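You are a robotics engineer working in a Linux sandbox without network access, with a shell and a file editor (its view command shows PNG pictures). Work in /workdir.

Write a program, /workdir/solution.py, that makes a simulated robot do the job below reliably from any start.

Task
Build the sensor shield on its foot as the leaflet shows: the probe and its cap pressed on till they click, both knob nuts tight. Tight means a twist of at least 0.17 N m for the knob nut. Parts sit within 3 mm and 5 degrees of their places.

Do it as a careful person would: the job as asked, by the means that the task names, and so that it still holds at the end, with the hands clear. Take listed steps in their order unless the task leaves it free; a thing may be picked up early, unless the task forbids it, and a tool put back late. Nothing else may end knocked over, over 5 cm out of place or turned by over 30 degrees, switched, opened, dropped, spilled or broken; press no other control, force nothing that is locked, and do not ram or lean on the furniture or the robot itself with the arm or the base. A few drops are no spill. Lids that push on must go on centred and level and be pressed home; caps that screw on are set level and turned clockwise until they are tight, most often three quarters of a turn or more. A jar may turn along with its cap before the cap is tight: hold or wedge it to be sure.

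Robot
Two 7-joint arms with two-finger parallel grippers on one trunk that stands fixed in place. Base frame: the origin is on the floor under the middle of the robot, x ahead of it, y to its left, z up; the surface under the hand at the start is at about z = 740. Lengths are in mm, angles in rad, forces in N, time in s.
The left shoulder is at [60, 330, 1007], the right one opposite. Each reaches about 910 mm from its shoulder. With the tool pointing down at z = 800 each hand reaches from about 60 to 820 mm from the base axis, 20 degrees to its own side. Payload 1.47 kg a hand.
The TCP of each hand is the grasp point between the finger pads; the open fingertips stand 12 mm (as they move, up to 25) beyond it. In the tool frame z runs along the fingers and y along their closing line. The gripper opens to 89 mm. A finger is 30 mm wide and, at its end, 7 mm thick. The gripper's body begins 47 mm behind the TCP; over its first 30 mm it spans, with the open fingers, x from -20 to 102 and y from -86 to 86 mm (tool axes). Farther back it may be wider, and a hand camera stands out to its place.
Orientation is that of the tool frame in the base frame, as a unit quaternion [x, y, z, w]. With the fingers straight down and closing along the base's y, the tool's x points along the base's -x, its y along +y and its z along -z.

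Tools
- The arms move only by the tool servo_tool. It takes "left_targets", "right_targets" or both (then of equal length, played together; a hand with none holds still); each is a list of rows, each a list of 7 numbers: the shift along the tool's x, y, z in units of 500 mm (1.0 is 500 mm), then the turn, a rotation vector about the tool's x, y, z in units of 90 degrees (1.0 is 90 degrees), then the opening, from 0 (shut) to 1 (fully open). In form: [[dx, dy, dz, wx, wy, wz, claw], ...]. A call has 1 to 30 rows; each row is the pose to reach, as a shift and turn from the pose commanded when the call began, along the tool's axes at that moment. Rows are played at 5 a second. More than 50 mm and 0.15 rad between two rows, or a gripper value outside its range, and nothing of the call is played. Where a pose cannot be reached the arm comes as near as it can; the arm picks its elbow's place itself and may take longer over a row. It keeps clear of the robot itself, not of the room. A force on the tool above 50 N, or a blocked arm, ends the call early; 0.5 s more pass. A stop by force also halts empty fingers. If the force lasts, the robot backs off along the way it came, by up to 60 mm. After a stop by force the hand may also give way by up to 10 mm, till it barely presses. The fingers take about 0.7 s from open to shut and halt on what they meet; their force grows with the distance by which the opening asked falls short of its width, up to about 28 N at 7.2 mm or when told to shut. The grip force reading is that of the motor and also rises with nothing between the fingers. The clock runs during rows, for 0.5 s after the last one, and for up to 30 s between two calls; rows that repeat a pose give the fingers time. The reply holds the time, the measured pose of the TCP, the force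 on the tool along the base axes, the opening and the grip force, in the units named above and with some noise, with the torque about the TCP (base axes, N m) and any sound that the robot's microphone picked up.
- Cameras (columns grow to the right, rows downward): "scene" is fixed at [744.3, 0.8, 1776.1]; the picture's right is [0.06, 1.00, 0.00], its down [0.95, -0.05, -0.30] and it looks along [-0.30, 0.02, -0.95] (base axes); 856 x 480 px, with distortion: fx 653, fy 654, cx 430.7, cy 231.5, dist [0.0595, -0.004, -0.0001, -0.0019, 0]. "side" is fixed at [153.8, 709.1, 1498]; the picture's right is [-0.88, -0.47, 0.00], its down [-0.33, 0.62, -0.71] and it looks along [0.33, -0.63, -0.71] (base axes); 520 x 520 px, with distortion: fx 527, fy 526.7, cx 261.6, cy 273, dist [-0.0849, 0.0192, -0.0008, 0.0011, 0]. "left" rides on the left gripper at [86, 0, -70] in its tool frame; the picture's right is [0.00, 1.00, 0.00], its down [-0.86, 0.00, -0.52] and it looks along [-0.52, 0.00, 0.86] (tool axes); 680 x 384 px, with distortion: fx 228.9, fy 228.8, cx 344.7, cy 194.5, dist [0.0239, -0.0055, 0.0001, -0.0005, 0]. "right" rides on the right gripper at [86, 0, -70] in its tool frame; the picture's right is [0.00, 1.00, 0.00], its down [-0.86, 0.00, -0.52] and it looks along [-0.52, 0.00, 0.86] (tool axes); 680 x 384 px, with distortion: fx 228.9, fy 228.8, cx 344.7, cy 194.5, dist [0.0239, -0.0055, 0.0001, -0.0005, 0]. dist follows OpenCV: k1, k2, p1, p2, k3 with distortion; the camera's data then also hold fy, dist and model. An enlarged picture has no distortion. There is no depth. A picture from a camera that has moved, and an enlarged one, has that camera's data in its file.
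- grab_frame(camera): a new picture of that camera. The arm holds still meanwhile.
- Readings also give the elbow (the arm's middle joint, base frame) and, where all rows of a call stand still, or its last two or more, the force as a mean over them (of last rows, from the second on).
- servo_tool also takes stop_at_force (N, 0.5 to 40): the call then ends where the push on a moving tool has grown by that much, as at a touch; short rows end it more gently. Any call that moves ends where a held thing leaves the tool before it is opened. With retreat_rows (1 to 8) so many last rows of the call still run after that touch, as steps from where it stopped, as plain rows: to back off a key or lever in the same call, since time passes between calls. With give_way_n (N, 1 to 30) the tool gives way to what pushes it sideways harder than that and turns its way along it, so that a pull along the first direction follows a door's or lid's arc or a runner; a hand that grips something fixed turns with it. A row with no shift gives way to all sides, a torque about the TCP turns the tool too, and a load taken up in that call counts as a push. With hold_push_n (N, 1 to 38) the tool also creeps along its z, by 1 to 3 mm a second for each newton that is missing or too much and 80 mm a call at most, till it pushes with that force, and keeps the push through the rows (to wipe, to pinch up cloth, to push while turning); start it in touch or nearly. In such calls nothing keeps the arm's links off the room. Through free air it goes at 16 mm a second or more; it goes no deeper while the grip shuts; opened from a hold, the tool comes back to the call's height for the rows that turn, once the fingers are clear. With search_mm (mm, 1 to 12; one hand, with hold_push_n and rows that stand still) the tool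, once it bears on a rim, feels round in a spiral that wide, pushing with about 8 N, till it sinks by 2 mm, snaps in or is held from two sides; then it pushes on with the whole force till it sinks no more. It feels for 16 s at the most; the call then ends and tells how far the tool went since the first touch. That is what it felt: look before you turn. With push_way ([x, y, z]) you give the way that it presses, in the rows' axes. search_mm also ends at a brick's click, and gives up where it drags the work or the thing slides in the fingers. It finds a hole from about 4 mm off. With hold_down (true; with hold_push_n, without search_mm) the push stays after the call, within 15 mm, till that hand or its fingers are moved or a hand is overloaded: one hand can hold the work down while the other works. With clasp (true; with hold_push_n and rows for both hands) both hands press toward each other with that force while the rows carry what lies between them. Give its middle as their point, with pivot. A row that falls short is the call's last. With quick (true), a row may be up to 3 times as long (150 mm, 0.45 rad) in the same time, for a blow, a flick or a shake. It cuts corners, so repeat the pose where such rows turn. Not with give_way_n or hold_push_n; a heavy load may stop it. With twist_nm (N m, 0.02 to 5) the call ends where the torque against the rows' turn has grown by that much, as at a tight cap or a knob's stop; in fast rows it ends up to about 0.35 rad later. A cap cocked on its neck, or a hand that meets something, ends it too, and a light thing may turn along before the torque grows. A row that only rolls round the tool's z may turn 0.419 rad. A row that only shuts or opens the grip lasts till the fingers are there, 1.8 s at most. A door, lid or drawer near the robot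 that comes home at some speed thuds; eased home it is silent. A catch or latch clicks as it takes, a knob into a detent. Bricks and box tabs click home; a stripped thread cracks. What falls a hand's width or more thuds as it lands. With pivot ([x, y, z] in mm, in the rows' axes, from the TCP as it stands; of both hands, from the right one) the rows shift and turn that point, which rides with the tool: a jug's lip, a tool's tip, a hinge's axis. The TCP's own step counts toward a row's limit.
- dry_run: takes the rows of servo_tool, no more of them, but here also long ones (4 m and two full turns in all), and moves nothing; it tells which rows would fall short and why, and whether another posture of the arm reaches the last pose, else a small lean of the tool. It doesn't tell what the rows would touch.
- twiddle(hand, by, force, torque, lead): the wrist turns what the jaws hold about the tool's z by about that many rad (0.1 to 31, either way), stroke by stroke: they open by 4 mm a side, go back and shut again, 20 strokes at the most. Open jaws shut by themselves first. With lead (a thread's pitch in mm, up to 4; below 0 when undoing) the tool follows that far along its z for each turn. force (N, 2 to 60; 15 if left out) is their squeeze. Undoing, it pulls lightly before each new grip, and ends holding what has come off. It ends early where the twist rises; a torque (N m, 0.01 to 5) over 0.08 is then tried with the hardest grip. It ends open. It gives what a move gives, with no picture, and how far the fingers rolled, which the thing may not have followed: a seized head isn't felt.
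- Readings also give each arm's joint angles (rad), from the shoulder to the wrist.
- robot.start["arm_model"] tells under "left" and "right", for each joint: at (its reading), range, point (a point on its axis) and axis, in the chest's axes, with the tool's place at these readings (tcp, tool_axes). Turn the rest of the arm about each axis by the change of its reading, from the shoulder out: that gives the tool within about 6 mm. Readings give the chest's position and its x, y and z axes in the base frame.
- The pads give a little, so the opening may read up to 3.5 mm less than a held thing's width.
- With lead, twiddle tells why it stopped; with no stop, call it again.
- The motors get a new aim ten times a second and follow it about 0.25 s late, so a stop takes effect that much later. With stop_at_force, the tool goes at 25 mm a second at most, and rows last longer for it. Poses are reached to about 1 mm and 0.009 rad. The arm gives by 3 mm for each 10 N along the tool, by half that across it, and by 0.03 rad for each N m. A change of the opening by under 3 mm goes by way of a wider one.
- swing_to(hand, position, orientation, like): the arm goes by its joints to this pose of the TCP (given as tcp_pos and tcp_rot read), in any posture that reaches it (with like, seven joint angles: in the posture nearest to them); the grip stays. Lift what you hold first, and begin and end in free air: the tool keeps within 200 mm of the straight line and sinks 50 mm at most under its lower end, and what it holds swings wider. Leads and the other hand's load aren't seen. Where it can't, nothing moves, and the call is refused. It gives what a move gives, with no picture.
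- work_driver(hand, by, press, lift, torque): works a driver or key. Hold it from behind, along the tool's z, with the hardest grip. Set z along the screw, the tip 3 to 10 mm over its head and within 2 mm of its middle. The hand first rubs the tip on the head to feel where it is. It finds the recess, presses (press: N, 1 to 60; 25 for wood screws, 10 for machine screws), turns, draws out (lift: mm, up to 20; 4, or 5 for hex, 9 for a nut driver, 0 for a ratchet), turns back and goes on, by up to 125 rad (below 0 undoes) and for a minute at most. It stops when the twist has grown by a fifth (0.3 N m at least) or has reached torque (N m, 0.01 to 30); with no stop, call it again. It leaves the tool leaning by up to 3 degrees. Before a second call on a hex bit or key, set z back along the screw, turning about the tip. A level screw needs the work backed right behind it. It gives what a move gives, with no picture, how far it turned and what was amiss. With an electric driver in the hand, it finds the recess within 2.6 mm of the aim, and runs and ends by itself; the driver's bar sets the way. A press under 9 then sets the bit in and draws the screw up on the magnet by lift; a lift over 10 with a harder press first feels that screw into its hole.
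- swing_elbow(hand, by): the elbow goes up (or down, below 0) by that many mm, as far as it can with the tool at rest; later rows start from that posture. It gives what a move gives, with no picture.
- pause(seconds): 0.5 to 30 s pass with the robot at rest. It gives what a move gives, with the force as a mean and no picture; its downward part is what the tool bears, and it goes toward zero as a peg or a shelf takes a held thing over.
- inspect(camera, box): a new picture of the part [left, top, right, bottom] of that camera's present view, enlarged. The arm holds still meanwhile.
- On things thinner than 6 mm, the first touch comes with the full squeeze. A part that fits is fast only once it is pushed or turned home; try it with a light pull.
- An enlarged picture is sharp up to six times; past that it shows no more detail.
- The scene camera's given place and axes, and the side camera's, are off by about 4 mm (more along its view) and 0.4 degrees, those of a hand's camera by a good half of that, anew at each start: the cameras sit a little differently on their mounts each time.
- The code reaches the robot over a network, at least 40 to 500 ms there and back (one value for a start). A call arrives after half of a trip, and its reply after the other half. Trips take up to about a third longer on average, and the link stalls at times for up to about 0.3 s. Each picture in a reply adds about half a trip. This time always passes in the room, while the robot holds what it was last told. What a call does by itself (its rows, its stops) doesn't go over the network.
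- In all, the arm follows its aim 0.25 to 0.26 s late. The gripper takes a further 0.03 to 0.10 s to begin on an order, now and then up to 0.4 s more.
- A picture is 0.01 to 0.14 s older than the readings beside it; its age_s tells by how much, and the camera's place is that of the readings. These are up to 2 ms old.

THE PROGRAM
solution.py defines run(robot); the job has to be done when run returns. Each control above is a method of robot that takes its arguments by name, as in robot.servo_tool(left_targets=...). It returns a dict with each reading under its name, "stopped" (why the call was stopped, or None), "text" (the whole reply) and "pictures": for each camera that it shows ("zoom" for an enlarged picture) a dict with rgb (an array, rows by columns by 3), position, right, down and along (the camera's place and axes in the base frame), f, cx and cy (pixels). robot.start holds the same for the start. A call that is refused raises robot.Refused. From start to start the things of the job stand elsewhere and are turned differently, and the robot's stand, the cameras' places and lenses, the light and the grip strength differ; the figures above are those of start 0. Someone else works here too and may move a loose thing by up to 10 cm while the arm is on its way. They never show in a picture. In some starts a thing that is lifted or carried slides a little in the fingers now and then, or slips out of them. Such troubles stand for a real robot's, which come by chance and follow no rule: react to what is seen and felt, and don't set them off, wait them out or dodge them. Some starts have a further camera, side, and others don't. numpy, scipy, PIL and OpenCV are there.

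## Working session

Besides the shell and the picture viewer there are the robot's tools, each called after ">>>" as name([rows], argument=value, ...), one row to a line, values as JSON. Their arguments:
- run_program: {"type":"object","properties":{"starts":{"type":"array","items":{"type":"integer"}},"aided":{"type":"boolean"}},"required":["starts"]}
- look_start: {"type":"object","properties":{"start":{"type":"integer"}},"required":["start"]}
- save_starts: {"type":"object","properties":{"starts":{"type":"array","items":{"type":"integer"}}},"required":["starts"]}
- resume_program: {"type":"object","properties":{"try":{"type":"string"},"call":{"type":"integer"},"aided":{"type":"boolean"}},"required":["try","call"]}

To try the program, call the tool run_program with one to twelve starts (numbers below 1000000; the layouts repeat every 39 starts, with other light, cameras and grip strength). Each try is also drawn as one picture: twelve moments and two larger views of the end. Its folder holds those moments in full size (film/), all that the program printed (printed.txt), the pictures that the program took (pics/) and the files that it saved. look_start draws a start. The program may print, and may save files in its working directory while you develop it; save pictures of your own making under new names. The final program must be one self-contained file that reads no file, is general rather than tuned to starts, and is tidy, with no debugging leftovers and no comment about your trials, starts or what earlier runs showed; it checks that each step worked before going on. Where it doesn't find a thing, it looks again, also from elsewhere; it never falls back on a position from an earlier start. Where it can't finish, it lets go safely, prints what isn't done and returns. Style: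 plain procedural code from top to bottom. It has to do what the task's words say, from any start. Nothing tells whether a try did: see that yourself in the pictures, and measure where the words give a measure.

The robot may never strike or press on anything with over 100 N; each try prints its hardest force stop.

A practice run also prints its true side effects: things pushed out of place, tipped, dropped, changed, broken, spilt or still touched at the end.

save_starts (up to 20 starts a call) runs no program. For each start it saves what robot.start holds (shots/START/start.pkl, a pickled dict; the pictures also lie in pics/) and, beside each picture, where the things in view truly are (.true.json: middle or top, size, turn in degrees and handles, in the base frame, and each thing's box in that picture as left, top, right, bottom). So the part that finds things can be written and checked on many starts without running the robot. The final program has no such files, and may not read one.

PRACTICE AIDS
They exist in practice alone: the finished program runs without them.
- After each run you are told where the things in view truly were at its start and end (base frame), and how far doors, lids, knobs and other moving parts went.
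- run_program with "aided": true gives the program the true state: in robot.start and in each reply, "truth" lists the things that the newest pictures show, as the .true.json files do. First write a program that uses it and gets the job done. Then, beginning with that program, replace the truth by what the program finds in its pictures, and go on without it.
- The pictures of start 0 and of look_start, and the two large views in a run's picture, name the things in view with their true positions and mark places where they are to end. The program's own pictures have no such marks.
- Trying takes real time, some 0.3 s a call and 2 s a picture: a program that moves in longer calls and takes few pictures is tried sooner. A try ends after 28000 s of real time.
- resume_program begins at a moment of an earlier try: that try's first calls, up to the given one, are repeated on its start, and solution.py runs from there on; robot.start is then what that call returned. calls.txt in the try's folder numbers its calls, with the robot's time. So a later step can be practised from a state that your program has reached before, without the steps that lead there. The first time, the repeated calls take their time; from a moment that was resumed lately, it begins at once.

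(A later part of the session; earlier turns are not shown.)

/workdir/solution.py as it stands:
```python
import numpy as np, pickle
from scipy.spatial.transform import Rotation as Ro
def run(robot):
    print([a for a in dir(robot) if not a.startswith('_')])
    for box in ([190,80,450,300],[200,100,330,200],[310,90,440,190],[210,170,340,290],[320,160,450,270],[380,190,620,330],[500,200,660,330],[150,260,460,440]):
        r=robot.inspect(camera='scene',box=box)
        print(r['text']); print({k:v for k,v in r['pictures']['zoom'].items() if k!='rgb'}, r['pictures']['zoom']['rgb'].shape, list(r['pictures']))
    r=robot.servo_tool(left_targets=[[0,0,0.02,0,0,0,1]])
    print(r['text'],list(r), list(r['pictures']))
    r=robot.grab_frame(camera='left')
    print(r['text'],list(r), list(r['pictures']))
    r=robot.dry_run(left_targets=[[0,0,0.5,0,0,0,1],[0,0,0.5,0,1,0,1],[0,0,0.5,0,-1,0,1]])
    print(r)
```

View /workdir/runs/003_start10/pics/001_zoom.png

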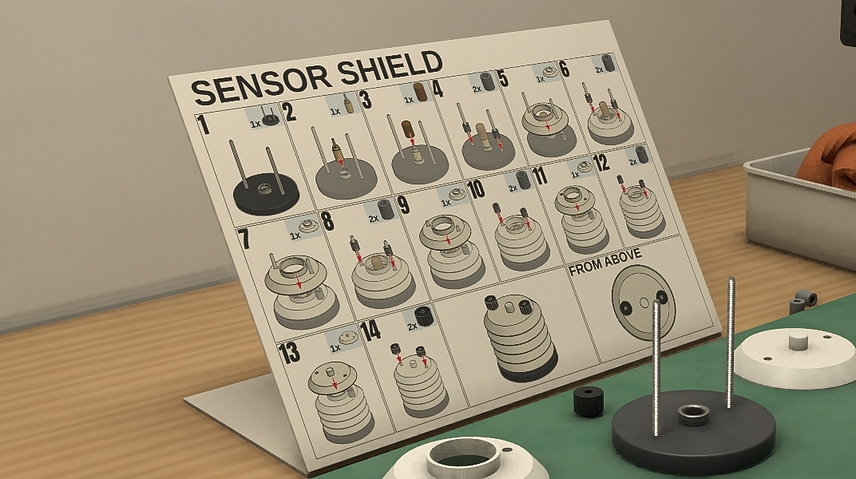

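View /workdir/runs/003_start10/pics/002_zoom.png

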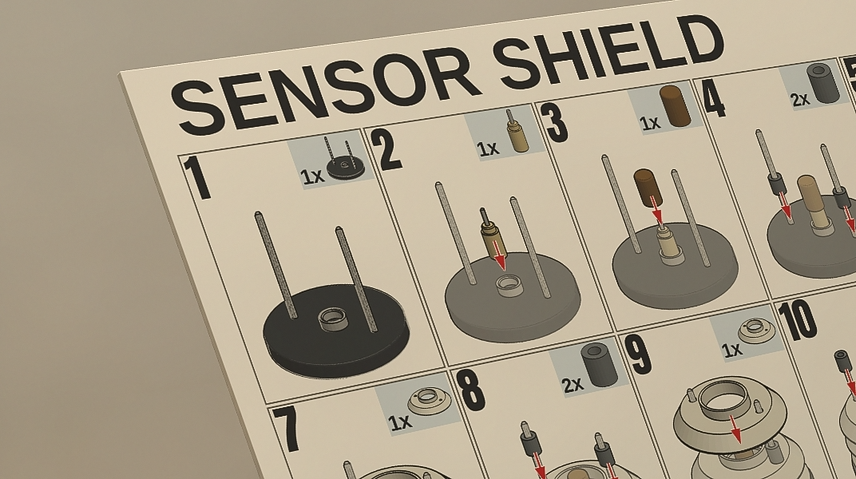

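View /workdir/runs/003_start10/pics/007_zoom.png

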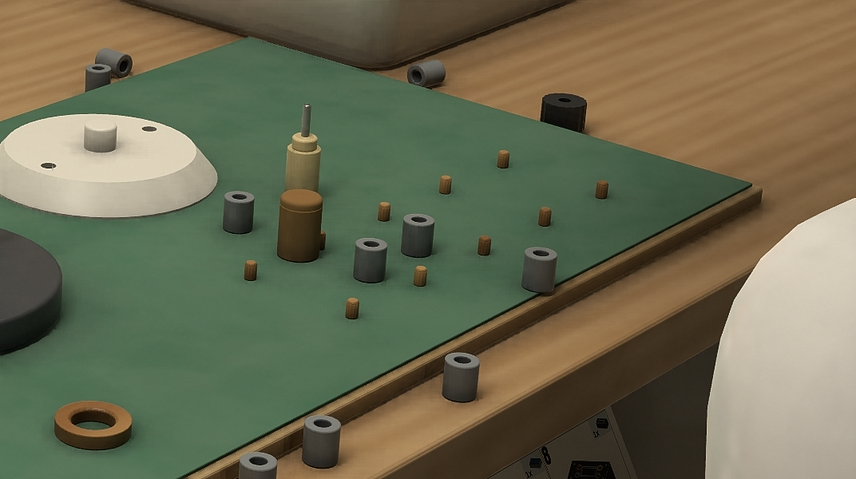

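View /workdir/runs/003_start10/film.png

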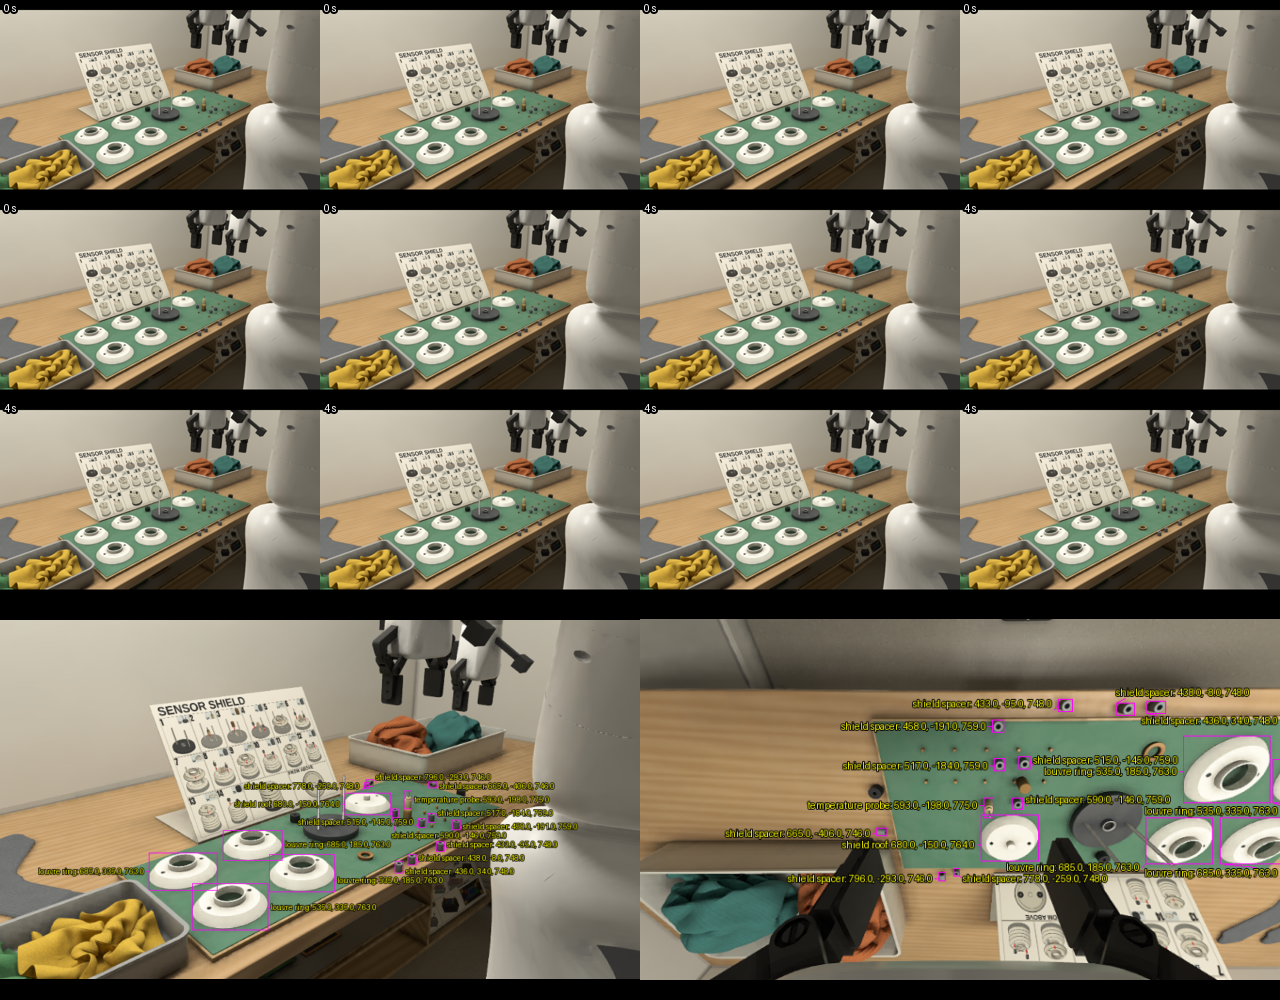

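```bash
mkdir -p /workdir/dev; cd /workdir; cat > dev/lib0.py <<'E'
import numpy as np, pickle, cv2
from scipy.spatial.transform import Rotation as Ro
S={}
LOG=[]
def note(r):
    for k,v in r.items():
        if k not in('pictures',): S[k]=v
    return r
def pose(h): return np.array(S[h+'_tcp_pos'],float), Ro.from_quat(S[h+'_tcp_rot']).as_matrix()
def att(yaw=0,tilt=0):
    # tilt>0: camera side up
    return Ro.from_euler('z',yaw,degrees=True).as_matrix()@np.diag([-1.,1,-1])@Ro.from_euler('y',-tilt,degrees=True).as_matrix()
CLAW={'left':1.,'right':1.}
def move(h,p,R=None,claw=None,step=40,rstep=0.12,hold=0,**kw):
    p=np.array(p,float)
    if claw is not None: CLAW[h]=claw
    while True:
        p0,R0=pose(h)
        if R is None: R=R0
        d=R0.T@(p-p0); w=Ro.from_matrix(R0.T@R).as_rotvec()
        n=int(max(1,np.ceil(np.linalg.norm(d)/step),np.ceil(np.linalg.norm(w)/rstep)))
        m=min(n,30-hold)
        rows=[[*(d*i/n/500),*(w*i/n/(np.pi/2)),CLAW[h]] for i in range(1,m+1)]
        rows+=[rows[-1]]*hold
        r=note(S['robot'].servo_tool(**{h+'_targets':[[float(v) for v in x] for x in rows]},**kw))
        if m==n or r['stopped']: return r
def err(h,p,R):
    p0,R0=pose(h); return np.round(p0-p,2),np.round(Ro.from_matrix(R0@R.T).as_rotvec()*1000,1)
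def proj(c,P):
    d=np.atleast_2d(P)-c['position']; z=d@c['along']; x=d@c['right']/z; y=d@c['down']/z
    if 'dist' in c:
        k1,k2,p1,p2,k3=c['dist']; r2=x*x+y*y; g=1+k1*r2+k2*r2*r2
        x,y=x*g+2*p1*x*y+p2*(r2+2*x*x),y*g+p1*(r2+2*y*y)+2*p2*x*y
    return np.c_[c['f']*x+c['cx'],c.get('fy',c['f'])*y+c['cy']]
def handcam(h):
    c=dict(S['robot'].start['pictures'][h]); st=S['robot'].start
    p0=np.array(st[h+'_tcp_pos']); R0=Ro.from_quat(st[h+'_tcp_rot']).as_matrix()
    p,R=pose(h); M=R@R0.T
    c['position']=p+M@(c['position']-p0)
    for k in('right','down','along'): c[k]=M@c[k]
    return c
def zoom(h,P,z,tag=''):
    c=handcam(h) if h in('left','right') else S['robot'].start['pictures'][h]
    H,W=c['rgb'].shape[:2]
    u,v=proj(c,np.array(P,float))[0]; w,hh=W/z/2,H/z/2
    u=np.clip(u,w,W-w); v=np.clip(v,hh,H-hh)
    r=S['robot'].inspect(camera=h,box=[float(u-w),float(v-hh),float(u+w),float(v+hh)])
    pic=r['pictures']['zoom']; LOG.append(dict(tag=tag,cam=h,pic=pic,S={k:v for k,v in S.items() if k!='robot'})); return pic
def grab(h,tag=''):
    pic=S['robot'].grab_frame(camera=h)['pictures'][h]; LOG.append(dict(tag=tag,cam=h,pic=pic,S={k:v for k,v in S.items() if k!='robot'})); return pic
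def init(robot):
    S['robot']=robot; note(robot.start)
def done():
    pickle.dump(LOG,open('log.pkl','wb'))
E
cat dev/lib0.py > solution.py; cat >> solution.py <<'E'
def run(robot):
    init(robot)
    move('right',[400,-400,1060],att())
    F=np.array([530,90,770.])
    for p,yaw,tilt in [([500,90,990],0,0),([530,90,950],0,0),([530,130,950],0,0),([530,90,950],-60,0),([530,90,950],-120,0),([530,90,950],35,0),([470,90,950],0,-20),([560,90,950],0,30)]:
        R=att(yaw,tilt)
        r=move('left',p,R); print(p,yaw,tilt,r['stopped'],err('left',p,R),r['time'],r.get("left joints allow a turn about the tool's z of"))
        for i in range(2):
            r=move('left',p,R); print('   ',err('left',p,R))
        r=note(robot.pause(seconds=0.5)); print('   pause',err('left',p,R))
        grab('left'); zoom('left',F,2.5); zoom('left',F+[0,40,115],5); zoom('left',F+[0,-40,115],5)
    done()
E
```

```text
(no output)
```

>>> run_program(starts=[0])

```text
start 0: the program ran to its end; ended at 44 s after 65 calls; force stops 0; side effects: none; picture: runs/004_start0/film.png
truly, at the start (base frame, mm): shield spacer middle [327.0, -320.0, 748.0], turned 9.0 degrees; shield spacer middle [547.0, 155.0, 759.0], turned 97.0 degrees; louvre ring middle [435.0, 235.0, 763.0], turned -90.0 degrees; shield spacer middle [439.0, -90.0, 759.0], turned 155.0 degrees; shield spacer middle [479.0, -89.0, 759.0], turned -63.0 degrees; louvre ring middle [435.0, 385.0, 763.0], turned -90.0 degrees; shield spacer middle [551.0, -341.0, 746.0], turned -2.0 degrees; shield spacer middle [444.0, 12.0, 759.0], turned 118.0 degrees; louvre ring middle [585.0, 235.0, 763.0], turned -90.0 degrees; shield spacer middle [360.0, -52.0, 759.0], turned -97.0 degrees; shield spacer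 middle [336.0, 19.0, 748.0], turned -129.0 degrees; louvre ring middle [585.0, 385.0, 763.0], turned -90.0 degrees; shield spacer middle [663.0, -146.0, 759.0], turned -131.0 degrees; shield spacer middle [336.0, -156.0, 748.0], turned -26.0 degrees; shield roof middle [580.0, -100.0, 764.0], turned -90.0 degrees; temperature probe middle [439.0, 90.0, 775.0], turned 111.0 degrees
truly, at the end (base frame, mm): shield spacer middle [327.0, -320.0, 748.0], turned 9.0 degrees; shield spacer middle [547.0, 155.0, 759.0], turned 97.0 degrees; louvre ring middle [435.0, 235.0, 763.0], turned -90.0 degrees; shield spacer middle [439.0, -90.0, 759.0], turned 155.0 degrees; shield spacer middle [479.0, -89.0, 759.0], turned -63.0 degrees; louvre ring middle [435.0, 385.0, 763.0], turned -90.0 degrees; shield spacer middle [551.0, -341.0, 746.0], turned -2.0 degrees; shield spacer middle [444.0, 12.0, 759.0], turned 118.0 degrees; louvre ring middle [585.0, 235.0, 763.0], turned -90.0 degrees; shield spacer middle [360.0, -52.0, 759.0], turned -97.0 degrees; shield spacer middle [336.0, 19.0, 748.0], turned -129.0 degrees; louvre ring middle [585.0, 385.0, 763.0], turned -90.0 degrees; shield spacer middle [663.0, -146.0, 759.0], turned -131.0 degrees; shield spacer middle [336.0, -156.0, 748.0], turned -26.0 degrees; shield roof middle [580.0, -100.0, 764.0], turned -90.0 degrees; temperature probe middle [439.0, 90.0, 775.0], turned 111.0 degrees
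[500, 90, 990] 0 0 None (array([ 0.1, -0.1,  0.1]), array([0., 2., 0.])) 4.3 [0.349, -5.76]
    (array([-0.3,  0. , -0.5]), array([0., 0., 0.]))
    (array([ 0.7, -0.1,  0.9]), array([0., 0., 0.]))
   pause (array([ 0.5, -0.1,  0.6]), array([0., 0., 0.]))
[530, 90, 950] 0 0 None (array([0.8, 0.4, 0.1]), array([0., 0., 0.])) 8.4 [0.349, -6.283]
    (array([-0.9, -0.6, -0.6]), array([0., 0., 0.]))
    (array([0.4, 0.6, 1. ]), array([0., 0., 0.]))
   pause (array([0.4, 0.6, 0.8]), array([0., 0., 0.]))
[530, 130, 950] 0 0 None (array([ 0. , -2. , -0.8]), array([0., 0., 0.])) 13.1 [0.175, -6.283]
    (array([ 0.2,  0.5, -0.2]), array([0., 0., 2.]))
    (array([-0.1,  0.6, -0.4]), array([0., 0., 2.]))
   pause (array([-1. ,  0.4, -0.3]), array([0., 0., 0.]))
[530, 90, 950] -60 0 None (array([ 0.9, -0.2,  1.4]), array([-2.3, -7.9,  1.7])) 19.1 [0.0, -6.283]
    (array([-0.8, -0.3, -1.4]), array([ 2.3,  7.9, -4.5]))
    (array([0.1, 0.4, 0.7]), array([ 1.7, -1. , -4.5]))
   pause (array([0.1, 0.3, 0.7]), array([ 1.7, -1. , -4.5]))
[530, 90, 950] -120 0 None (array([0.4, 0.8, 0.5]), array([-2.800e+00,  8.000e-01,  9.178e+02])) 23.9 [0.0, -6.109]
    (array([0.3, 0.7, 0.5]), array([-2.800e+00,  8.000e-01,  9.178e+02]))
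    (array([0.3, 0.7, 0.5]), array([-2.800e+00,  8.000e-01,  9.178e+02]))
   pause (array([0.3, 0.7, 0.5]), array([-2.800e+00,  8.000e-01,  9.178e+02]))
[530, 90, 950] 35 0 None (array([-0.4,  0. , -0.2]), array([ 5. , -2.6, -1.5])) 30.7 [1.745, -4.363]
    (array([ 0. ,  0.8, -0.2]), array([-5.7, -1.8,  2.9]))
    (array([ 0.2, -0.1,  0.3]), array([3.9, 7.5, 1. ]))
   pause (array([ 0.1, -0.1,  0.4]), array([3.9, 7.5, 0.4]))
[470, 90, 950] 0 -20 None (array([-0.1,  0.1,  0.3]), array([-1. , -7.3, -5.9])) 35.5 [1.222, -5.585]
    (array([0.1, 0. , 0.1]), array([0.7, 0.6, 3.9]))
    (array([0. , 0. , 0.1]), array([0.3, 0.6, 2. ]))
   pause (array([0. , 0. , 0.1]), array([0.7, 0.6, 3.9]))
[560, 90, 950] 0 30 None (array([-0.1, -0.8, -1.2]), array([-4.8,  3.6, -5.4])) 40.9 [1.222, -5.061]
    (array([ 0.5, -0.2,  0.3]), array([ 5.4,  3.6, -4.8]))
    (array([-0.2, -0.3,  0.4]), array([-4.9, -4.7,  2.8]))
   pause (array([ 0.1, -0.1,  0.3]), array([-3.5, -4.7,  5.3]))
```

```bash
cd /workdir; cat > dev/mont.py <<'E'
import sys,cv2,numpy as np,glob
def mont(ims,cols,out,scale=1):
    h=max(i.shape[0] for i in ims); w=max(i.shape[1] for i in ims)
    P=[cv2.copyMakeBorder(i,0,h-i.shape[0],0,w-i.shape[1],0) for i in ims]
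    while len(P)%cols: P.append(np.zeros_like(P[0]))
    M=np.vstack([np.hstack(P[i:i+cols]) for i in range(0,len(P),cols)])
    if scale!=1: M=cv2.resize(M,None,fx=scale,fy=scale,interpolation=cv2.INTER_AREA if scale<1 else cv2.INTER_CUBIC)
    cv2.imwrite(out,M)
if __name__=='__main__':
    out,cols,scale=sys.argv[1],int(sys.argv[2]),float(sys.argv[3])
    ims=[]
    for f in sys.argv[4:]:
        i=cv2.imread(f); cv2.putText(i,f.split('/')[-1][:-4],(4,18),0,0.6,(0,0,255),2); ims.append(i)
    mont(ims,cols,out,scale)
E
ls runs/004_start0 runs/004_start0/pics | head -30; python3 dev/mont.py pics/a.png 2 1 $(ls runs/004_start0/pics/*.png | sed -n '9,12p;17,18p')
```

```text
runs/004_start0:
calls.txt
film
film.png
log.pkl
pics
printed.txt
solution.py

runs/004_start0/pics:
000_left.json
000_left.png
000_right.json
000_right.png
000_scene.json
000_scene.png
000_side.json
000_side.png
007_left.json
007_left.png
008_zoom.json
008_zoom.png
009_zoom.json
009_zoom.png
010_zoom.json
010_zoom.png
016_left.json
016_left.png
017_zoom.json
017_zoom.png
```

View /workdir/pics/a.png

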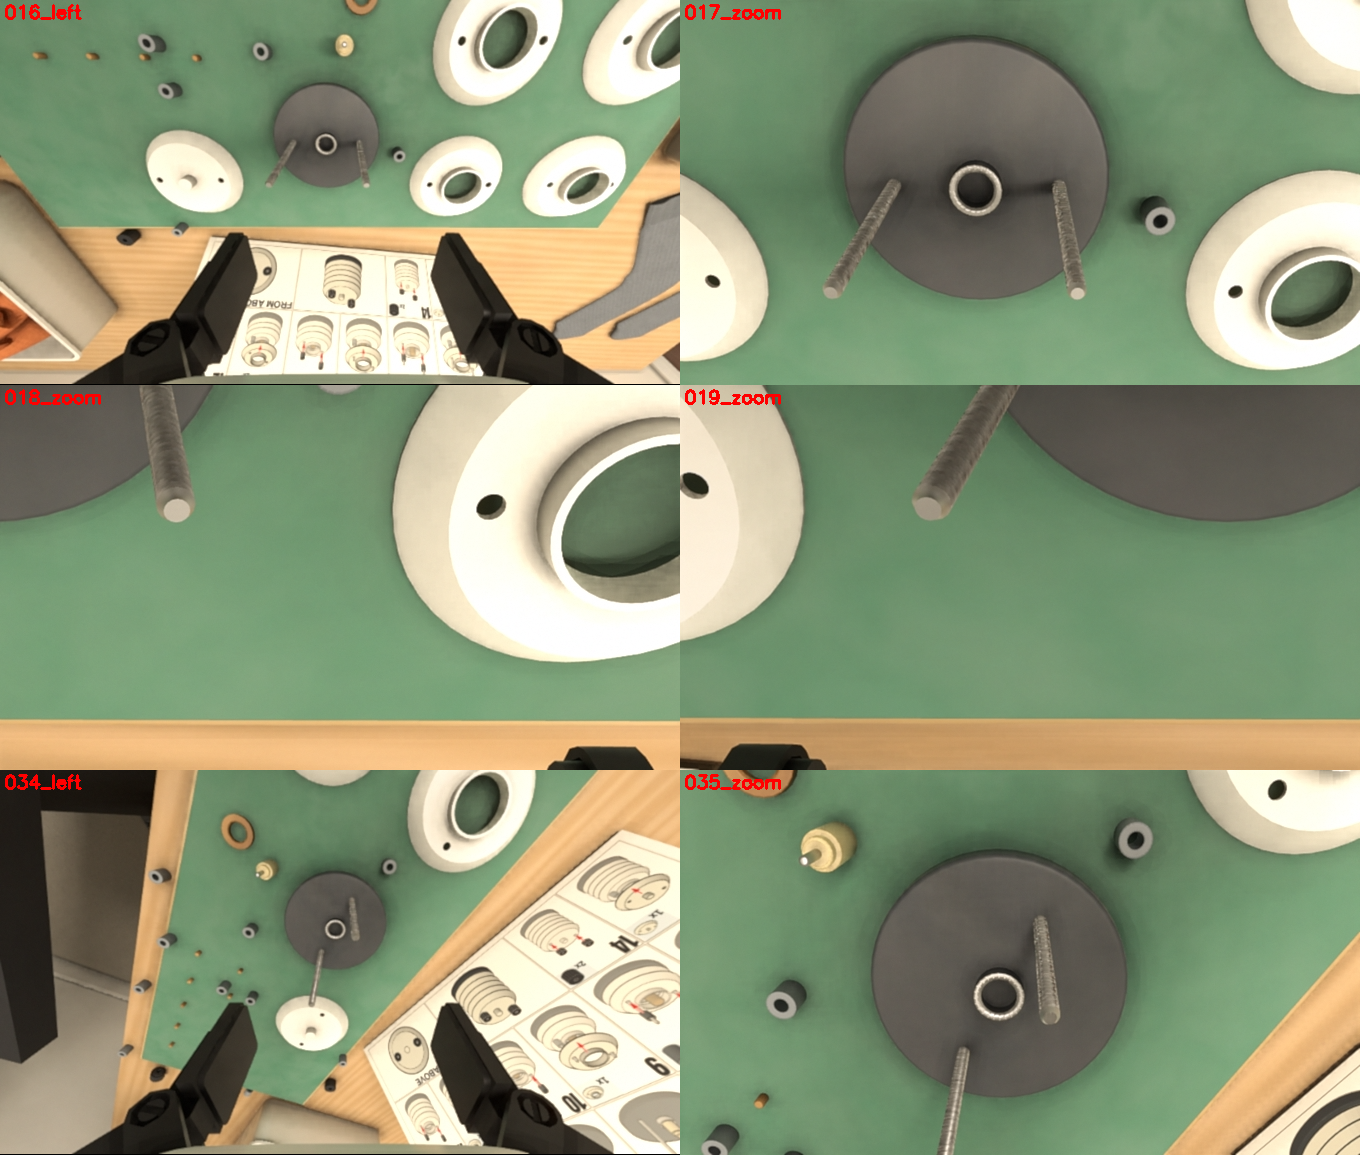

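```bash
cd /workdir; cat > dev/m1.py <<'E'
import pickle,numpy as np,cv2,sys
sys.path.insert(0,'dev')
from lib0 import *
from mont import mont
L=pickle.load(open('runs/004_start0/log.pkl','rb'))
def ray(c,uv):
    d=c['along']+c['right']*(uv[0]-c['cx'])/c['f']+c['down']*(uv[1]-c['cy'])/c['f']; return d/np.linalg.norm(d)
def tri(obs):
    A=np.zeros((3,3));b=np.zeros(3)
    for c,uv in obs:
        d=ray(c,uv);M=np.eye(3)-np.outer(d,d);A+=M;b+=M@c['position']
    return np.linalg.solve(A,b)
T=tri([(L[5]['pic'],(1077-680,293)),(L[13]['pic'],(1049-680,1016-770))]);print(T)
print(tri([(L[5]['pic'],(975-680,189)),(L[13]['pic'],(999-680,995-770))]))
print(tri([(L[5]['pic'],(1160-680,221)),(L[13]['pic'],(1135-680,839-770))]))
ims=[]
for i in range(8):
    for j,P in((2,T),(3,T-[0,70,0])):
        c=L[4*i+j]['pic'];u,v=proj(c,P)[0]
        im=cv2.getRectSubPix(c['rgb'],(100,100),(u,v))[...,::-1]
        ims.append(cv2.resize(im,None,fx=2,fy=2,interpolation=cv2.INTER_CUBIC))
mont(ims,8,'pics/a.png')
E
python3 dev/m1.py
```

```text
[528.55156181 107.85357926 866.47342297]
[528.8555845   69.73110926 768.60347221]
[546.096626   156.78162377 763.5607275 ]
```

View /workdir/pics/a.png

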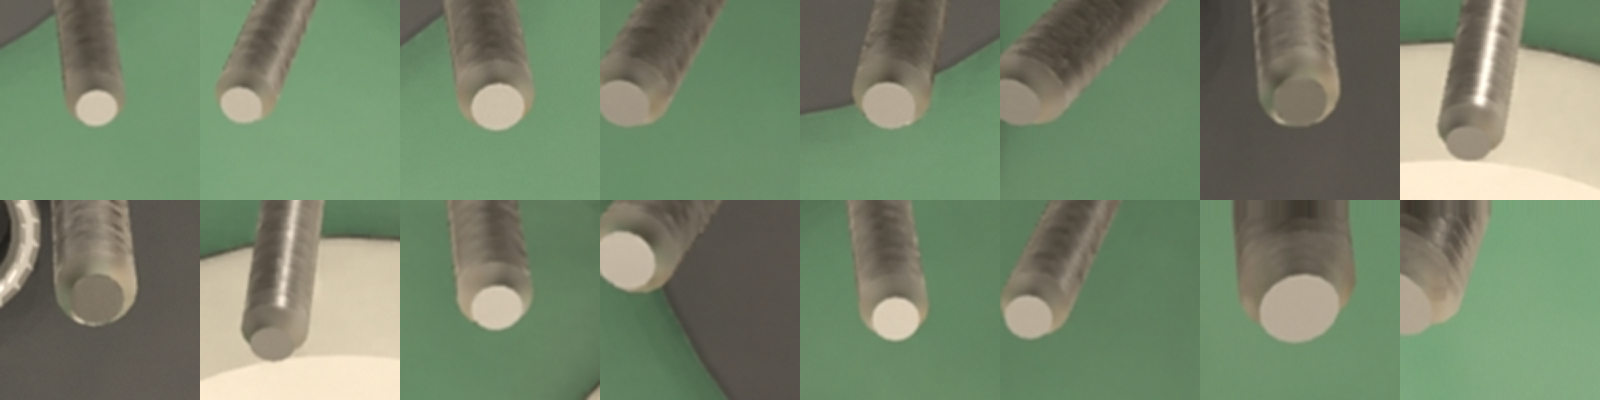

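```bash
cd /workdir; cat > dev/geo.py <<'E'
import numpy as np,cv2
from scipy.optimize import least_squares
from scipy.ndimage import map_coordinates,gaussian_filter
from scipy.spatial.transform import Rotation as Ro
from lib0 import proj
def ray(c,uv):
    d=c['along']+c['right']*(uv[0]-c['cx'])/c['f']+c['down']*(uv[1]-c['cy'])/c['f']; return d/np.linalg.norm(d)
def onz(c,uv,z):
    d=ray(c,uv); return c['position']+d*(z-c['position'][2])/d[2]
def tri(obs):
    A=np.zeros((3,3));b=np.zeros(3)
    for c,uv in obs:
        d=ray(c,uv);M=np.eye(3)-np.outer(d,d);A+=M;b+=M@c['position']
    return np.linalg.solve(A,b)
def fitcircle(c,P,r,rng=(1,.5,.3),fixr=False,arc=(0,2*np.pi)):
    img=gaussian_filter(c['rgb'].astype(float),(0.8,0.8,0)); P=np.array(P,float)
    a=np.linspace(*arc,72,endpoint=False);D=np.c_[np.cos(a),np.sin(a),0*a]
    for g in rng:
        t=np.linspace(-g,g,41)
        Q=P+D[:,None]*(r+t)[None,:,None]
        uv=proj(c,Q.reshape(-1,3))
        V=np.stack([map_coordinates(img[...,k],[uv[:,1],uv[:,0]],order=1) for k in range(3)],-1).reshape(72,41,3)
        G=np.linalg.norm(V[:,2:]-V[:,:-2],axis=2);k=G.argmax(1)
        E=(P+D*(r+t[k+1])[:,None])[:,:2]
        s=least_squares(lambda x:np.linalg.norm(E-x[:2],axis=1)-(r if fixr else x[2]),[P[0],P[1],r],loss='cauchy',f_scale=g/8)
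        P[:2]=s.x[:2];r=r if fixr else s.x[2]
    return P,r,np.median(abs(s.fun))
def fixcam(e,x):
    c=dict(e['pic']);M=np.c_[c['right'],c['down'],c['along']]
    c['position']=c['position']+M@x[:3];M=M@Ro.from_rotvec(x[3:6]/1000).as_matrix()
    c['right'],c['down'],c['along']=M.T;return c
E
cat > dev/m2.py <<'E'
import pickle,sys
sys.path.insert(0,'dev')
from geo import *
L=pickle.load(open('runs/004_start0/log.pkl','rb'))
T=np.array([528.55156181,107.85357926,866.47342297])
px=[(96,106),(41,104),(98,106),(25,104),(89,104),(21,102),(101,102),(69,143),(97,97),(72,143),(98,107),(27,60),(95,118),(29,117),(99,107),(8,104)]
obs=[]
for i in range(8):
    for j,P in((2,T),(3,T-[0,70,0])):
        e=L[4*i+j];c=e['pic'];uv=proj(c,P)[0]+(np.array(px[2*i+j-2])-99.5)/2
        Q,r,q=fitcircle(c,onz(c,uv,T[2]),1.8,(.5,.3,.2));print(i,j,Q.round(2),round(r,2),round(q,3))
        obs.append((e,j-2,proj(c,Q)[0]))
    e=L[4*i+1];c=e['pic']
    Q,r,q=fitcircle(c,[528.9,69.7,768.6],11.5,(2,1,.6));print('   sock',Q.round(2),round(r,2),round(q,3));obs.append((e,2,proj(c,Q)[0]))
def res(x):
    out=[]
    for e,k,uv in obs:
        c=fixcam(e,x);P=x[6+3*k:9+3*k];out+=list((proj(c,P)[0]-uv)/c['f']*((P-c['position'])@c['along']))
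    return np.r_[out,x[:3]*0.02,x[3:6]*0.01]
s=least_squares(res,np.r_[np.zeros(6),T,T-[0,76,0],528.9,69.7,768.6])
print(s.x.round(2));print(s.fun[:-6].reshape(-1,6).round(2))
E
python3 dev/m2.py
```

```text
0 2 [529.53 107.54 866.47] 2.02 0.034
0 3 [529.17  32.   866.47] 2.04 0.036
   sock [529.29  70.59 768.6 ] 10.46 0.188
1 2 [529.19 107.71 866.47] 2.03 0.039
1 3 [528.88  31.87 866.47] 2.03 0.048
   sock [529.97  69.57 768.6 ] 11.85 0.056
2 2 [529.07 106.97 866.47] 2.03 0.037
2 3 [528.76  31.14 866.47] 2.03 0.044
   sock [529.82  68.5  768.6 ] 11.79 0.089
3 2 [528.63 107.69 866.47] 2.07 0.079
3 3 [528.32  31.95 866.47] 2.01 0.058
   sock [528.67  69.25 768.6 ] 11.59 0.089
4 2 [528.28 107.69 866.47] 2.12 0.071
4 3 [528.04  31.97 866.47] 2.0 0.058
   sock [528.24  69.25 768.6 ] 11.5 0.144
5 2 [529.26 108.09 866.47] 2.02 0.039
5 3 [528.95  32.29 866.47] 2.05 0.031
   sock [530.07  70.41 768.6 ] 11.77 0.099
6 2 [530.39 107.51 866.47] 2.04 0.031
6 3 [530.21  31.62 866.47] 2.04 0.031
   sock [530.07  70.41 768.6 ] 10.38 0.223
7 2 [529.09 107.89 866.47] 2.03 0.02
7 3 [528.65  32.16 866.47] 2.02 0.033
   sock [531.51  69.83 768.6 ] 10.44 0.132
[3.9000e-01 2.4900e+00 2.6000e-01 3.3900e+00 9.7000e-01 6.3000e-01
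 5.2881e+02 1.0787e+02 8.7090e+02 5.2864e+02 3.3750e+01 8.7057e+02
 5.2861e+02 7.1240e+01 7.7697e+02]
[[ 0.05 -0.1   0.1  -0.07 -0.54  1.01]
 [ 0.   -0.11  0.02 -0.11  0.36 -0.18]
 [-0.22  0.05 -0.15  0.04  0.19  0.02]
 [-0.11 -0.17 -0.05 -0.05 -0.05 -0.04]
 [ 0.14 -0.07  0.15  0.02  0.18  0.08]
 [-0.13  0.02 -0.18 -0.06  0.37  0.09]
 [ 0.28 -0.44  0.16 -0.55 -0.4   0.56]
 [-0.2   0.6   0.02  0.62  0.02 -1.14]]
```

```bash
cd /workdir; sed -i 's/;obs.append((e,2,proj(c,Q)\[0\]))//; s/reshape(-1,6)/reshape(-1,4)/' dev/m2.py; python3 dev/m2.py | tail -12; python3 - <<'E'
import pickle,numpy as np
from scipy.spatial.transform import Rotation as Ro
np.set_printoptions(suppress=True,precision=4,linewidth=150)
L=pickle.load(open('/workdir/runs/004_start0/log.pkl','rb'))
for e in L[::2]:
    c=e['pic'];S=e['S'];R=Ro.from_quat(S['left_tcp_rot']).as_matrix();p=np.array(S['left_tcp_pos'])
    print(R.T@(c['position']-p),R.T@c['right'],R.T@c['along'],c['age_s'])
E
```

```text
   sock [531.51  69.83 768.6 ] 10.44 0.132
[ 1.7000e-01  1.6100e+00  1.2900e+00  3.8700e+00  2.2200e+00 -1.8000e+00
  5.2872e+02  1.0791e+02  8.6924e+02  5.2871e+02  3.3690e+01  8.6897e+02
  5.2890e+02  6.9700e+01  7.6860e+02]
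[[ 0.01 -0.01  0.06  0.02]
 [ 0.02 -0.03  0.09 -0.04]
 [-0.13  0.03 -0.05  0.02]
 [-0.14 -0.06 -0.09  0.05]
 [ 0.11  0.03  0.11  0.12]
 [-0.1   0.11 -0.08  0.05]
 [ 0.05 -0.06  0.02 -0.13]
 [ 0.08 -0.04  0.04 -0.06]]
[ 87.    0.5 -71.4] [ 0.      1.     -0.0016] [-0.5177  0.0014  0.8556] 0.035
[ 87.    0.4 -71.4] [-0.0001  1.     -0.0015] [-0.5177  0.0013  0.8556] 0.04
[ 87.    0.  -71.2] [ 0.0003  1.     -0.0017] [-0.5177  0.0016  0.8556] 0.018
[ 87.    0.  -71.2] [ 0.0003  1.     -0.0016] [-0.5177  0.0016  0.8556] 0.033
[ 86.8   0.4 -71.3] [ 0.0003  1.     -0.0018] [-0.5176  0.0016  0.8556] 0.021
[ 86.8   0.4 -71.3] [ 0.0003  1.     -0.0018] [-0.5176  0.0017  0.8556] 0.047
[ 86.7967  -0.8844 -71.3145] [-0.0015  1.     -0.0012] [-0.5173  0.0003  0.8558] 0.02
[ 86.7967  -0.8844 -71.3145] [-0.0015  1.     -0.0011] [-0.5173  0.0003  0.8559] 0.036
[ 86.7716  -1.3337 -71.1402] [-0.0004  1.0001 -0.0019] [-0.5172  0.0015  0.8558] 0.017
[ 86.7716  -1.3337 -71.1402] [-0.0004  1.0001 -0.0019] [-0.517   0.0014  0.8559] 0.032
[ 86.6585   0.9914 -71.0558] [-0.0004  0.9999 -0.0006] [-0.5192  0.0003  0.8547] 0.022
[ 86.6585   0.9914 -71.0558] [-0.0004  0.9999 -0.0007] [-0.5192  0.0003  0.8547] 0.018
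[ 87.1404   0.3939 -70.8316] [-0.0015  1.     -0.0014] [-0.5166  0.0004  0.8562] 0.045
[ 87.1404   0.3939 -70.8316] [-0.0015  1.     -0.0014] [-0.5165  0.0004  0.8563] 0.017
[ 86.519    0.5204 -71.5687] [-0.002   1.      0.0007] [-0.5186 -0.0017  0.855 ] 0.039
[ 86.519    0.5204 -71.5687] [-0.002   1.      0.0007] [-0.5186 -0.0017  0.855 ] 0.044
```

```bash
cd /workdir; cat dev/lib0.py > solution.py; cat >> solution.py <<'E'
def run(robot):
    init(robot)
    print({k:v for k,v in robot.start['pictures']['scene'].items() if k!='rgb'})
    move('left',[400,400,1060],att())
    P=np.array([480,-250,900.])
    c=robot.start['pictures']['scene']; d=P-c['position']; a=np.degrees(np.arctan2(d[1],d[0])); print(a)
    for yaw in (a-90,a):
      for claw in (1,0.2):
        r=move('right',P,att(yaw),claw=claw,hold=3); print(yaw,r['stopped'],r['right_width'],r.get("right joints allow a turn about the tool's z of"))
        zoom('scene',P+[0,0,70],2.2,'grip')
    # fingertip reach
    P=np.array([600,-340,800.])
    for claw in (0,0.16,0.25,0.35,0.56,0.75,1):
        r=move('right',P,att(0),claw=claw,hold=3)
        r=move('right',P-[0,0,50],stop_at_force=3,step=3)
        print(claw,r['stopped'],r['right_width'],r['right_tcp_pos'],r['right_wrist_force'],r['right_grasp_force'],r['time'])
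        r=note(robot.pause(seconds=0.5));print('    ',r['right_tcp_pos'],r['right_wrist_force'])
        if claw==0: print(r['text'])
        zoom('right',pose('right')[0]-[0,0,15],3,'tips')
    move('right',P+[0,0,100])
    # arm accuracy
    R=att(0); P=np.array([550,-100,930.]); move('right',P,R)
    for ax in range(3):
        for s in (0.3,0.3,0.3,0.3,0.3,-0.3,-0.3,-0.3,-0.3,-0.3,1,1,-1,-1):
            p0,R0=pose('right'); row=[0,0,0,0,0,0,1]; row[ax]=s/500
            r=note(robot.servo_tool(right_targets=[row,row]))
            p1,R1=pose('right'); print(ax,s,(R0.T@(p1-p0)).round(1),(Ro.from_matrix(R0.T@R1).as_rotvec()*1000).round(0))
    done()
E
```

```text
(no output)
```

>>> run_program(starts=[11])

```text
start 11: the program ran to its end; ended at 98 s after 81 calls; force stops 0; side effects: none; picture: runs/005_start11/film.png
truly, at the start (base frame, mm): shield spacer middle [477.0, -441.0, 748.0], turned 157.0 degrees; shield spacer middle [692.0, -280.0, 759.0], turned -161.0 degrees; louvre ring middle [535.0, 135.0, 763.0], turned -90.0 degrees; shield spacer middle [434.0, -391.0, 746.0], turned 91.0 degrees; shield spacer middle [752.0, -47.0, 759.0], turned 154.0 degrees; louvre ring middle [535.0, 285.0, 763.0], turned -90.0 degrees; shield spacer middle [579.0, -222.0, 759.0], turned 108.0 degrees; shield spacer middle [480.0, -214.0, 759.0], turned -137.0 degrees; louvre ring middle [685.0, 135.0, 763.0], turned -90.0 degrees; shield spacer middle [557.0, -129.0, 759.0], turned -79.0 degrees; shield spacer middle [442.0, -328.0, 746.0], turned -90.0 degrees; louvre ring middle [685.0, 285.0, 763.0], turned -90.0 degrees; shield spacer middle [778.0, -311.0, 746.0], turned -89.0 degrees; shield spacer middle [429.0, -215.0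, 748.0], turned -170.0 degrees; shield roof middle [691.0, -192.0, 764.0], turned -96.0 degrees; temperature probe middle [425.0, -150.0, 764.0], turned 118.0 degrees
truly, at the end (base frame, mm): shield spacer middle [477.0, -441.0, 748.0], turned 157.0 degrees; shield spacer middle [692.0, -280.0, 759.0], turned -161.0 degrees; louvre ring middle [535.0, 135.0, 763.0], turned -90.0 degrees; shield spacer middle [434.0, -391.0, 746.0], turned 91.0 degrees; shield spacer middle [752.0, -47.0, 759.0], turned 154.0 degrees; louvre ring middle [535.0, 285.0, 763.0], turned -90.0 degrees; shield spacer middle [579.0, -222.0, 759.0], turned 108.0 degrees; shield spacer middle [480.0, -214.0, 759.0], turned -137.0 degrees; louvre ring middle [685.0, 135.0, 763.0], turned -90.0 degrees; shield spacer middle [557.0, -129.0, 759.0], turned -79.0 degrees; shield spacer middle [442.0, -328.0, 746.0], turned -90.0 degrees; louvre ring middle [685.0, 285.0, 763.0], turned -90.0 degrees; shield spacer middle [778.0, -311.0, 746.0], turned -89.0 degrees; shield spacer middle [429.0, -215.0, 748.0], turned -170.0 degrees; shield roof middle [691.0, -192.0, 764.0], turned -96.0 degrees; temperature probe middle [425.0, -150.0, 764.0], turned 118.0 degrees
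-338.8, 776.1] [-0.1, -0.4, 1.2] 0.1 27.9
     [600.6, -338.9, 776.1] [-0.7, 0.0, 0.6]
0.35 stopped in row 11 (right hand): the force on the tool changed by as much as was asked; the commanded pose now lies on the row's line, as far along as the tool got 31.1 [599.1, -340.6, 776.0] [0.3, -0.3, 1.0] 0.1 33.3
     [599.2, -340.5, 776.0] [-0.2, -1.1, 0.8]
0.56 stopped in row 11 (right hand): the force on the tool changed by as much as was asked; the commanded pose now lies on the row's line, as far along as the tool got 50.1 [599.4, -338.9, 774.0] [0.0, -0.1, 0.3] 0.0 38.8
     [599.4, -338.9, 774.0] [0.1, -0.5, -0.3]
0.75 stopped in row 12 (right hand): the force on the tool changed by as much as was asked; the commanded pose now lies on the row's line, as far along as the tool got 66.6 [600.1, -339.9, 770.8] [-0.6, 0.3, 1.3] 0.1 44.5
     [600.1, -340.0, 770.8] [-0.3, 0.1, 0.3]
1 stopped in row 15 (right hand): the force on the tool changed by as much as was asked; the commanded pose now lies on the row's line, as far along as the tool got 88.6 [600.9, -340.1, 763.5] [0.5, -0.4, 1.3] 0.0 50.7
     [600.9, -340.1, 763.5] [0.8, 0.1, 0.3]
0 0.3 [0.5 0.9 0.4] [ 0. -0. -4.]
0 0.3 [ 0.  -0.1 -0.1] [0. 0. 0.]
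0 0.3 [0.  0.  0.1] [0. 0. 0.]
0 0.3 [ 0.5 -0.9 -0.3] [-2.  0.  0.]
0 0.3 [0. 0. 0.] [2. 0. 0.]
0 -0.3 [0. 0. 0.] [0. 0. 0.]
0 -0.3 [0. 0. 0.] [0. 0. 0.]
0 -0.3 [0. 0. 0.] [0. 0. 0.]
0 -0.3 [-1.5  0.6  1.1] [0. 0. 0.]
0 -0.3 [ 0.1 -0.  -0.1] [0. 0. 0.]
0 1 [ 1.  -0.4  0.3] [0. 0. 0.]
0 1 [0.7 0.4 0.2] [0. 0. 0.]
0 -1 [0. 0. 0.] [0. 0. 0.]
0 -1 [-1.8 -0.7 -1.1] [-2.  0.  0.]
1 0.3 [ 0.1  0.1 -0. ] [2. 0. 0.]
1 0.3 [-0.5  1.1 -0. ] [0. 0. 0.]
1 0.3 [0.1 0.  0. ] [0. 0. 0.]
1 0.3 [ 0.1  0.4 -0. ] [0. 0. 0.]
1 0.3 [0.1 0.  0. ] [0. 0. 0.]
1 -0.3 [ 0.   0.1 -0. ] [0. 0. 0.]
1 -0.3 [ 0.  -0.1  0. ] [0. 0. 0.]
1 -0.3 [ 0.5 -0.9  0. ] [-2.  0.  0.]
1 -0.3 [-0.1  0.   0. ] [2. 0. 0.]
1 -0.3 [0. 0. 0.] [0. 0. 0.]
1 1 [0.2 0.4 0.1] [0. 0. 0.]
1 1 [-0.3  0.9 -0.1] [0. 0. 0.]
1 -1 [ 0.4 -0.3  0.4] [0. 0. 0.]
1 -1 [-0.6 -1.9  0.1] [-2.  0.  0.]
2 0.3 [ 0.   0.1 -0. ] [2. 0. 0.]
2 0.3 [ 0.2 -0.1  1. ] [0. 0. 0.]
2 0.3 [-0.1 -0.  -0.1] [0. 0. 0.]
2 0.3 [0. 0. 0.] [0. 0. 0.]
2 0.3 [0. 0. 0.] [0. 0. 0.]
2 -0.3 [0. 0. 0.] [0. 0. 0.]
2 -0.3 [0. 0. 0.] [0. 0. 0.]
2 -0.3 [0. 0. 0.] [0. 0. 0.]
2 -0.3 [-0.2  0.1 -0.9] [0. 0. 0.]
2 -0.3 [0. 0. 0.] [0. 0. 0.]
2 1 [ 0.1 -0.2  1.2] [0. 0. 0.]
2 1 [0.3 0.1 1. ] [0. 0. 0.]
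2 -1 [ 0.9  0.3 -1.4] [0. 0. 0.]
2 -1 [-1.3  0.5 -0.9] [0. 0. 0.]
```

```bash
cd /workdir; head -c 3200 runs/005_start11/printed.txt | cut -c1-330 | grep -v '^left\|^chest' | sed 's/the force on the tool changed by as much as was asked; the commanded pose now lies on the row.s line, as far along as the tool got//'; python3 dev/mont.py pics/a.png 2 1 $(ls runs/005_start11/pics/*zoom.png | sed -n '1,6p')
```

```text
{'position': array([ 222.4, -934.4, 1083.3]), 'right': array([ 0.9302, -0.3669,  0.    ]), 'down': array([-0.0945, -0.2396, -0.9663]), 'along': array([ 0.3546,  0.8989, -0.2576]), 'f': 639.9, 'cx': 430.7, 'cy': 231.5, 'fy': 640.8, 'dist': array([ 0.0595, -0.004 , -0.0001, -0.0019,  0.    ]), 'model': 'radial', 'age_s': 0.046}
69.37426084483134
-20.62573915516866 None 88.9 [5.585, -1.222]
-20.62573915516866 None 17.6 [5.585, -1.222]
69.37426084483134 None 88.8 [6.109, 0.0]
69.37426084483134 None 17.6 [6.109, 0.0]
0 stopped in row 11 (right hand):  0.0 [600.3, -340.0, 775.4] [0.3, -0.7, 1.2] 22.1 17.4
     [600.4, -340.0, 775.4] [-0.1, 0.2, 0.1]
time: 18.5
right_tcp_pos: [600.4, -340.0, 775.4]
right_tcp_rot: [0.0, 1.0, 0.001, 0.001]
right_wrist_force: [-0.1, 0.2, 0.1]
right_mean force: [-0.1, 0.1, 0.39]
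right_torque: [0.03, 0.02, 0.0]
right_width: 0.0
right_grasp_force: 22.4
right_joint angles: [2.056, -1.717, -1.433, 1.845, -1.676, 1.74, -2.402]
right_elbow: [242.3, -566.0, 972.7]
0.16 stopped in row 10 (right hand):  13.8 [599.6, -340.5, 776.2] [-0.4, 0.1, 1.1] 0.1 22.6
     [599.6, -340.5, 776.3] [-0.2, 0.9, -0.1]
0.25 stopped in row 10 (right hand):  21.9 [600.6, -338.8, 776.1] [-0.1, -0.4, 1.2] 0.1 27.9
     [600.6, -338.9, 776.1] [-0.7, 0.0, 0.6]
0.35 stopped in row 11 (right hand):  31.1 [599.1, -340.6, 776.0] [0.3, -0.3, 1.0] 0.1 33.3
     [599.2, -340.5, 776.0] [-0.2, -1.1, 0.8]
0.56 stopped in row 11 (right hand):  50.1 [599.4, -338.9, 774.0] [0.0, -0.1, 0.3] 0.0 38.8
     [599.4, -338.9, 774.0] [0.1, -0.5, -0.3]
0.75 stopped in row 12 (right hand):  66.6 [600.1, -339.9, 770.8] [-0.6, 0.3, 1.3] 0.1 44.5
     [600.1, -340.0, 770.8] [-0.3, 0.1, 0.3]
1 stopped in row 15 (right hand):  88.6 [600.9, -340.1, 763.5] [0.5, -0.4, 1.3] 0.0 50.7
     [600.9, -340.1, 763.5] [0.8, 0.1, 0.3]
0 0.3 [0.5 0.9 0.4] [ 0. -0. -4.]
0 0.3 [ 0.  -0.1
```

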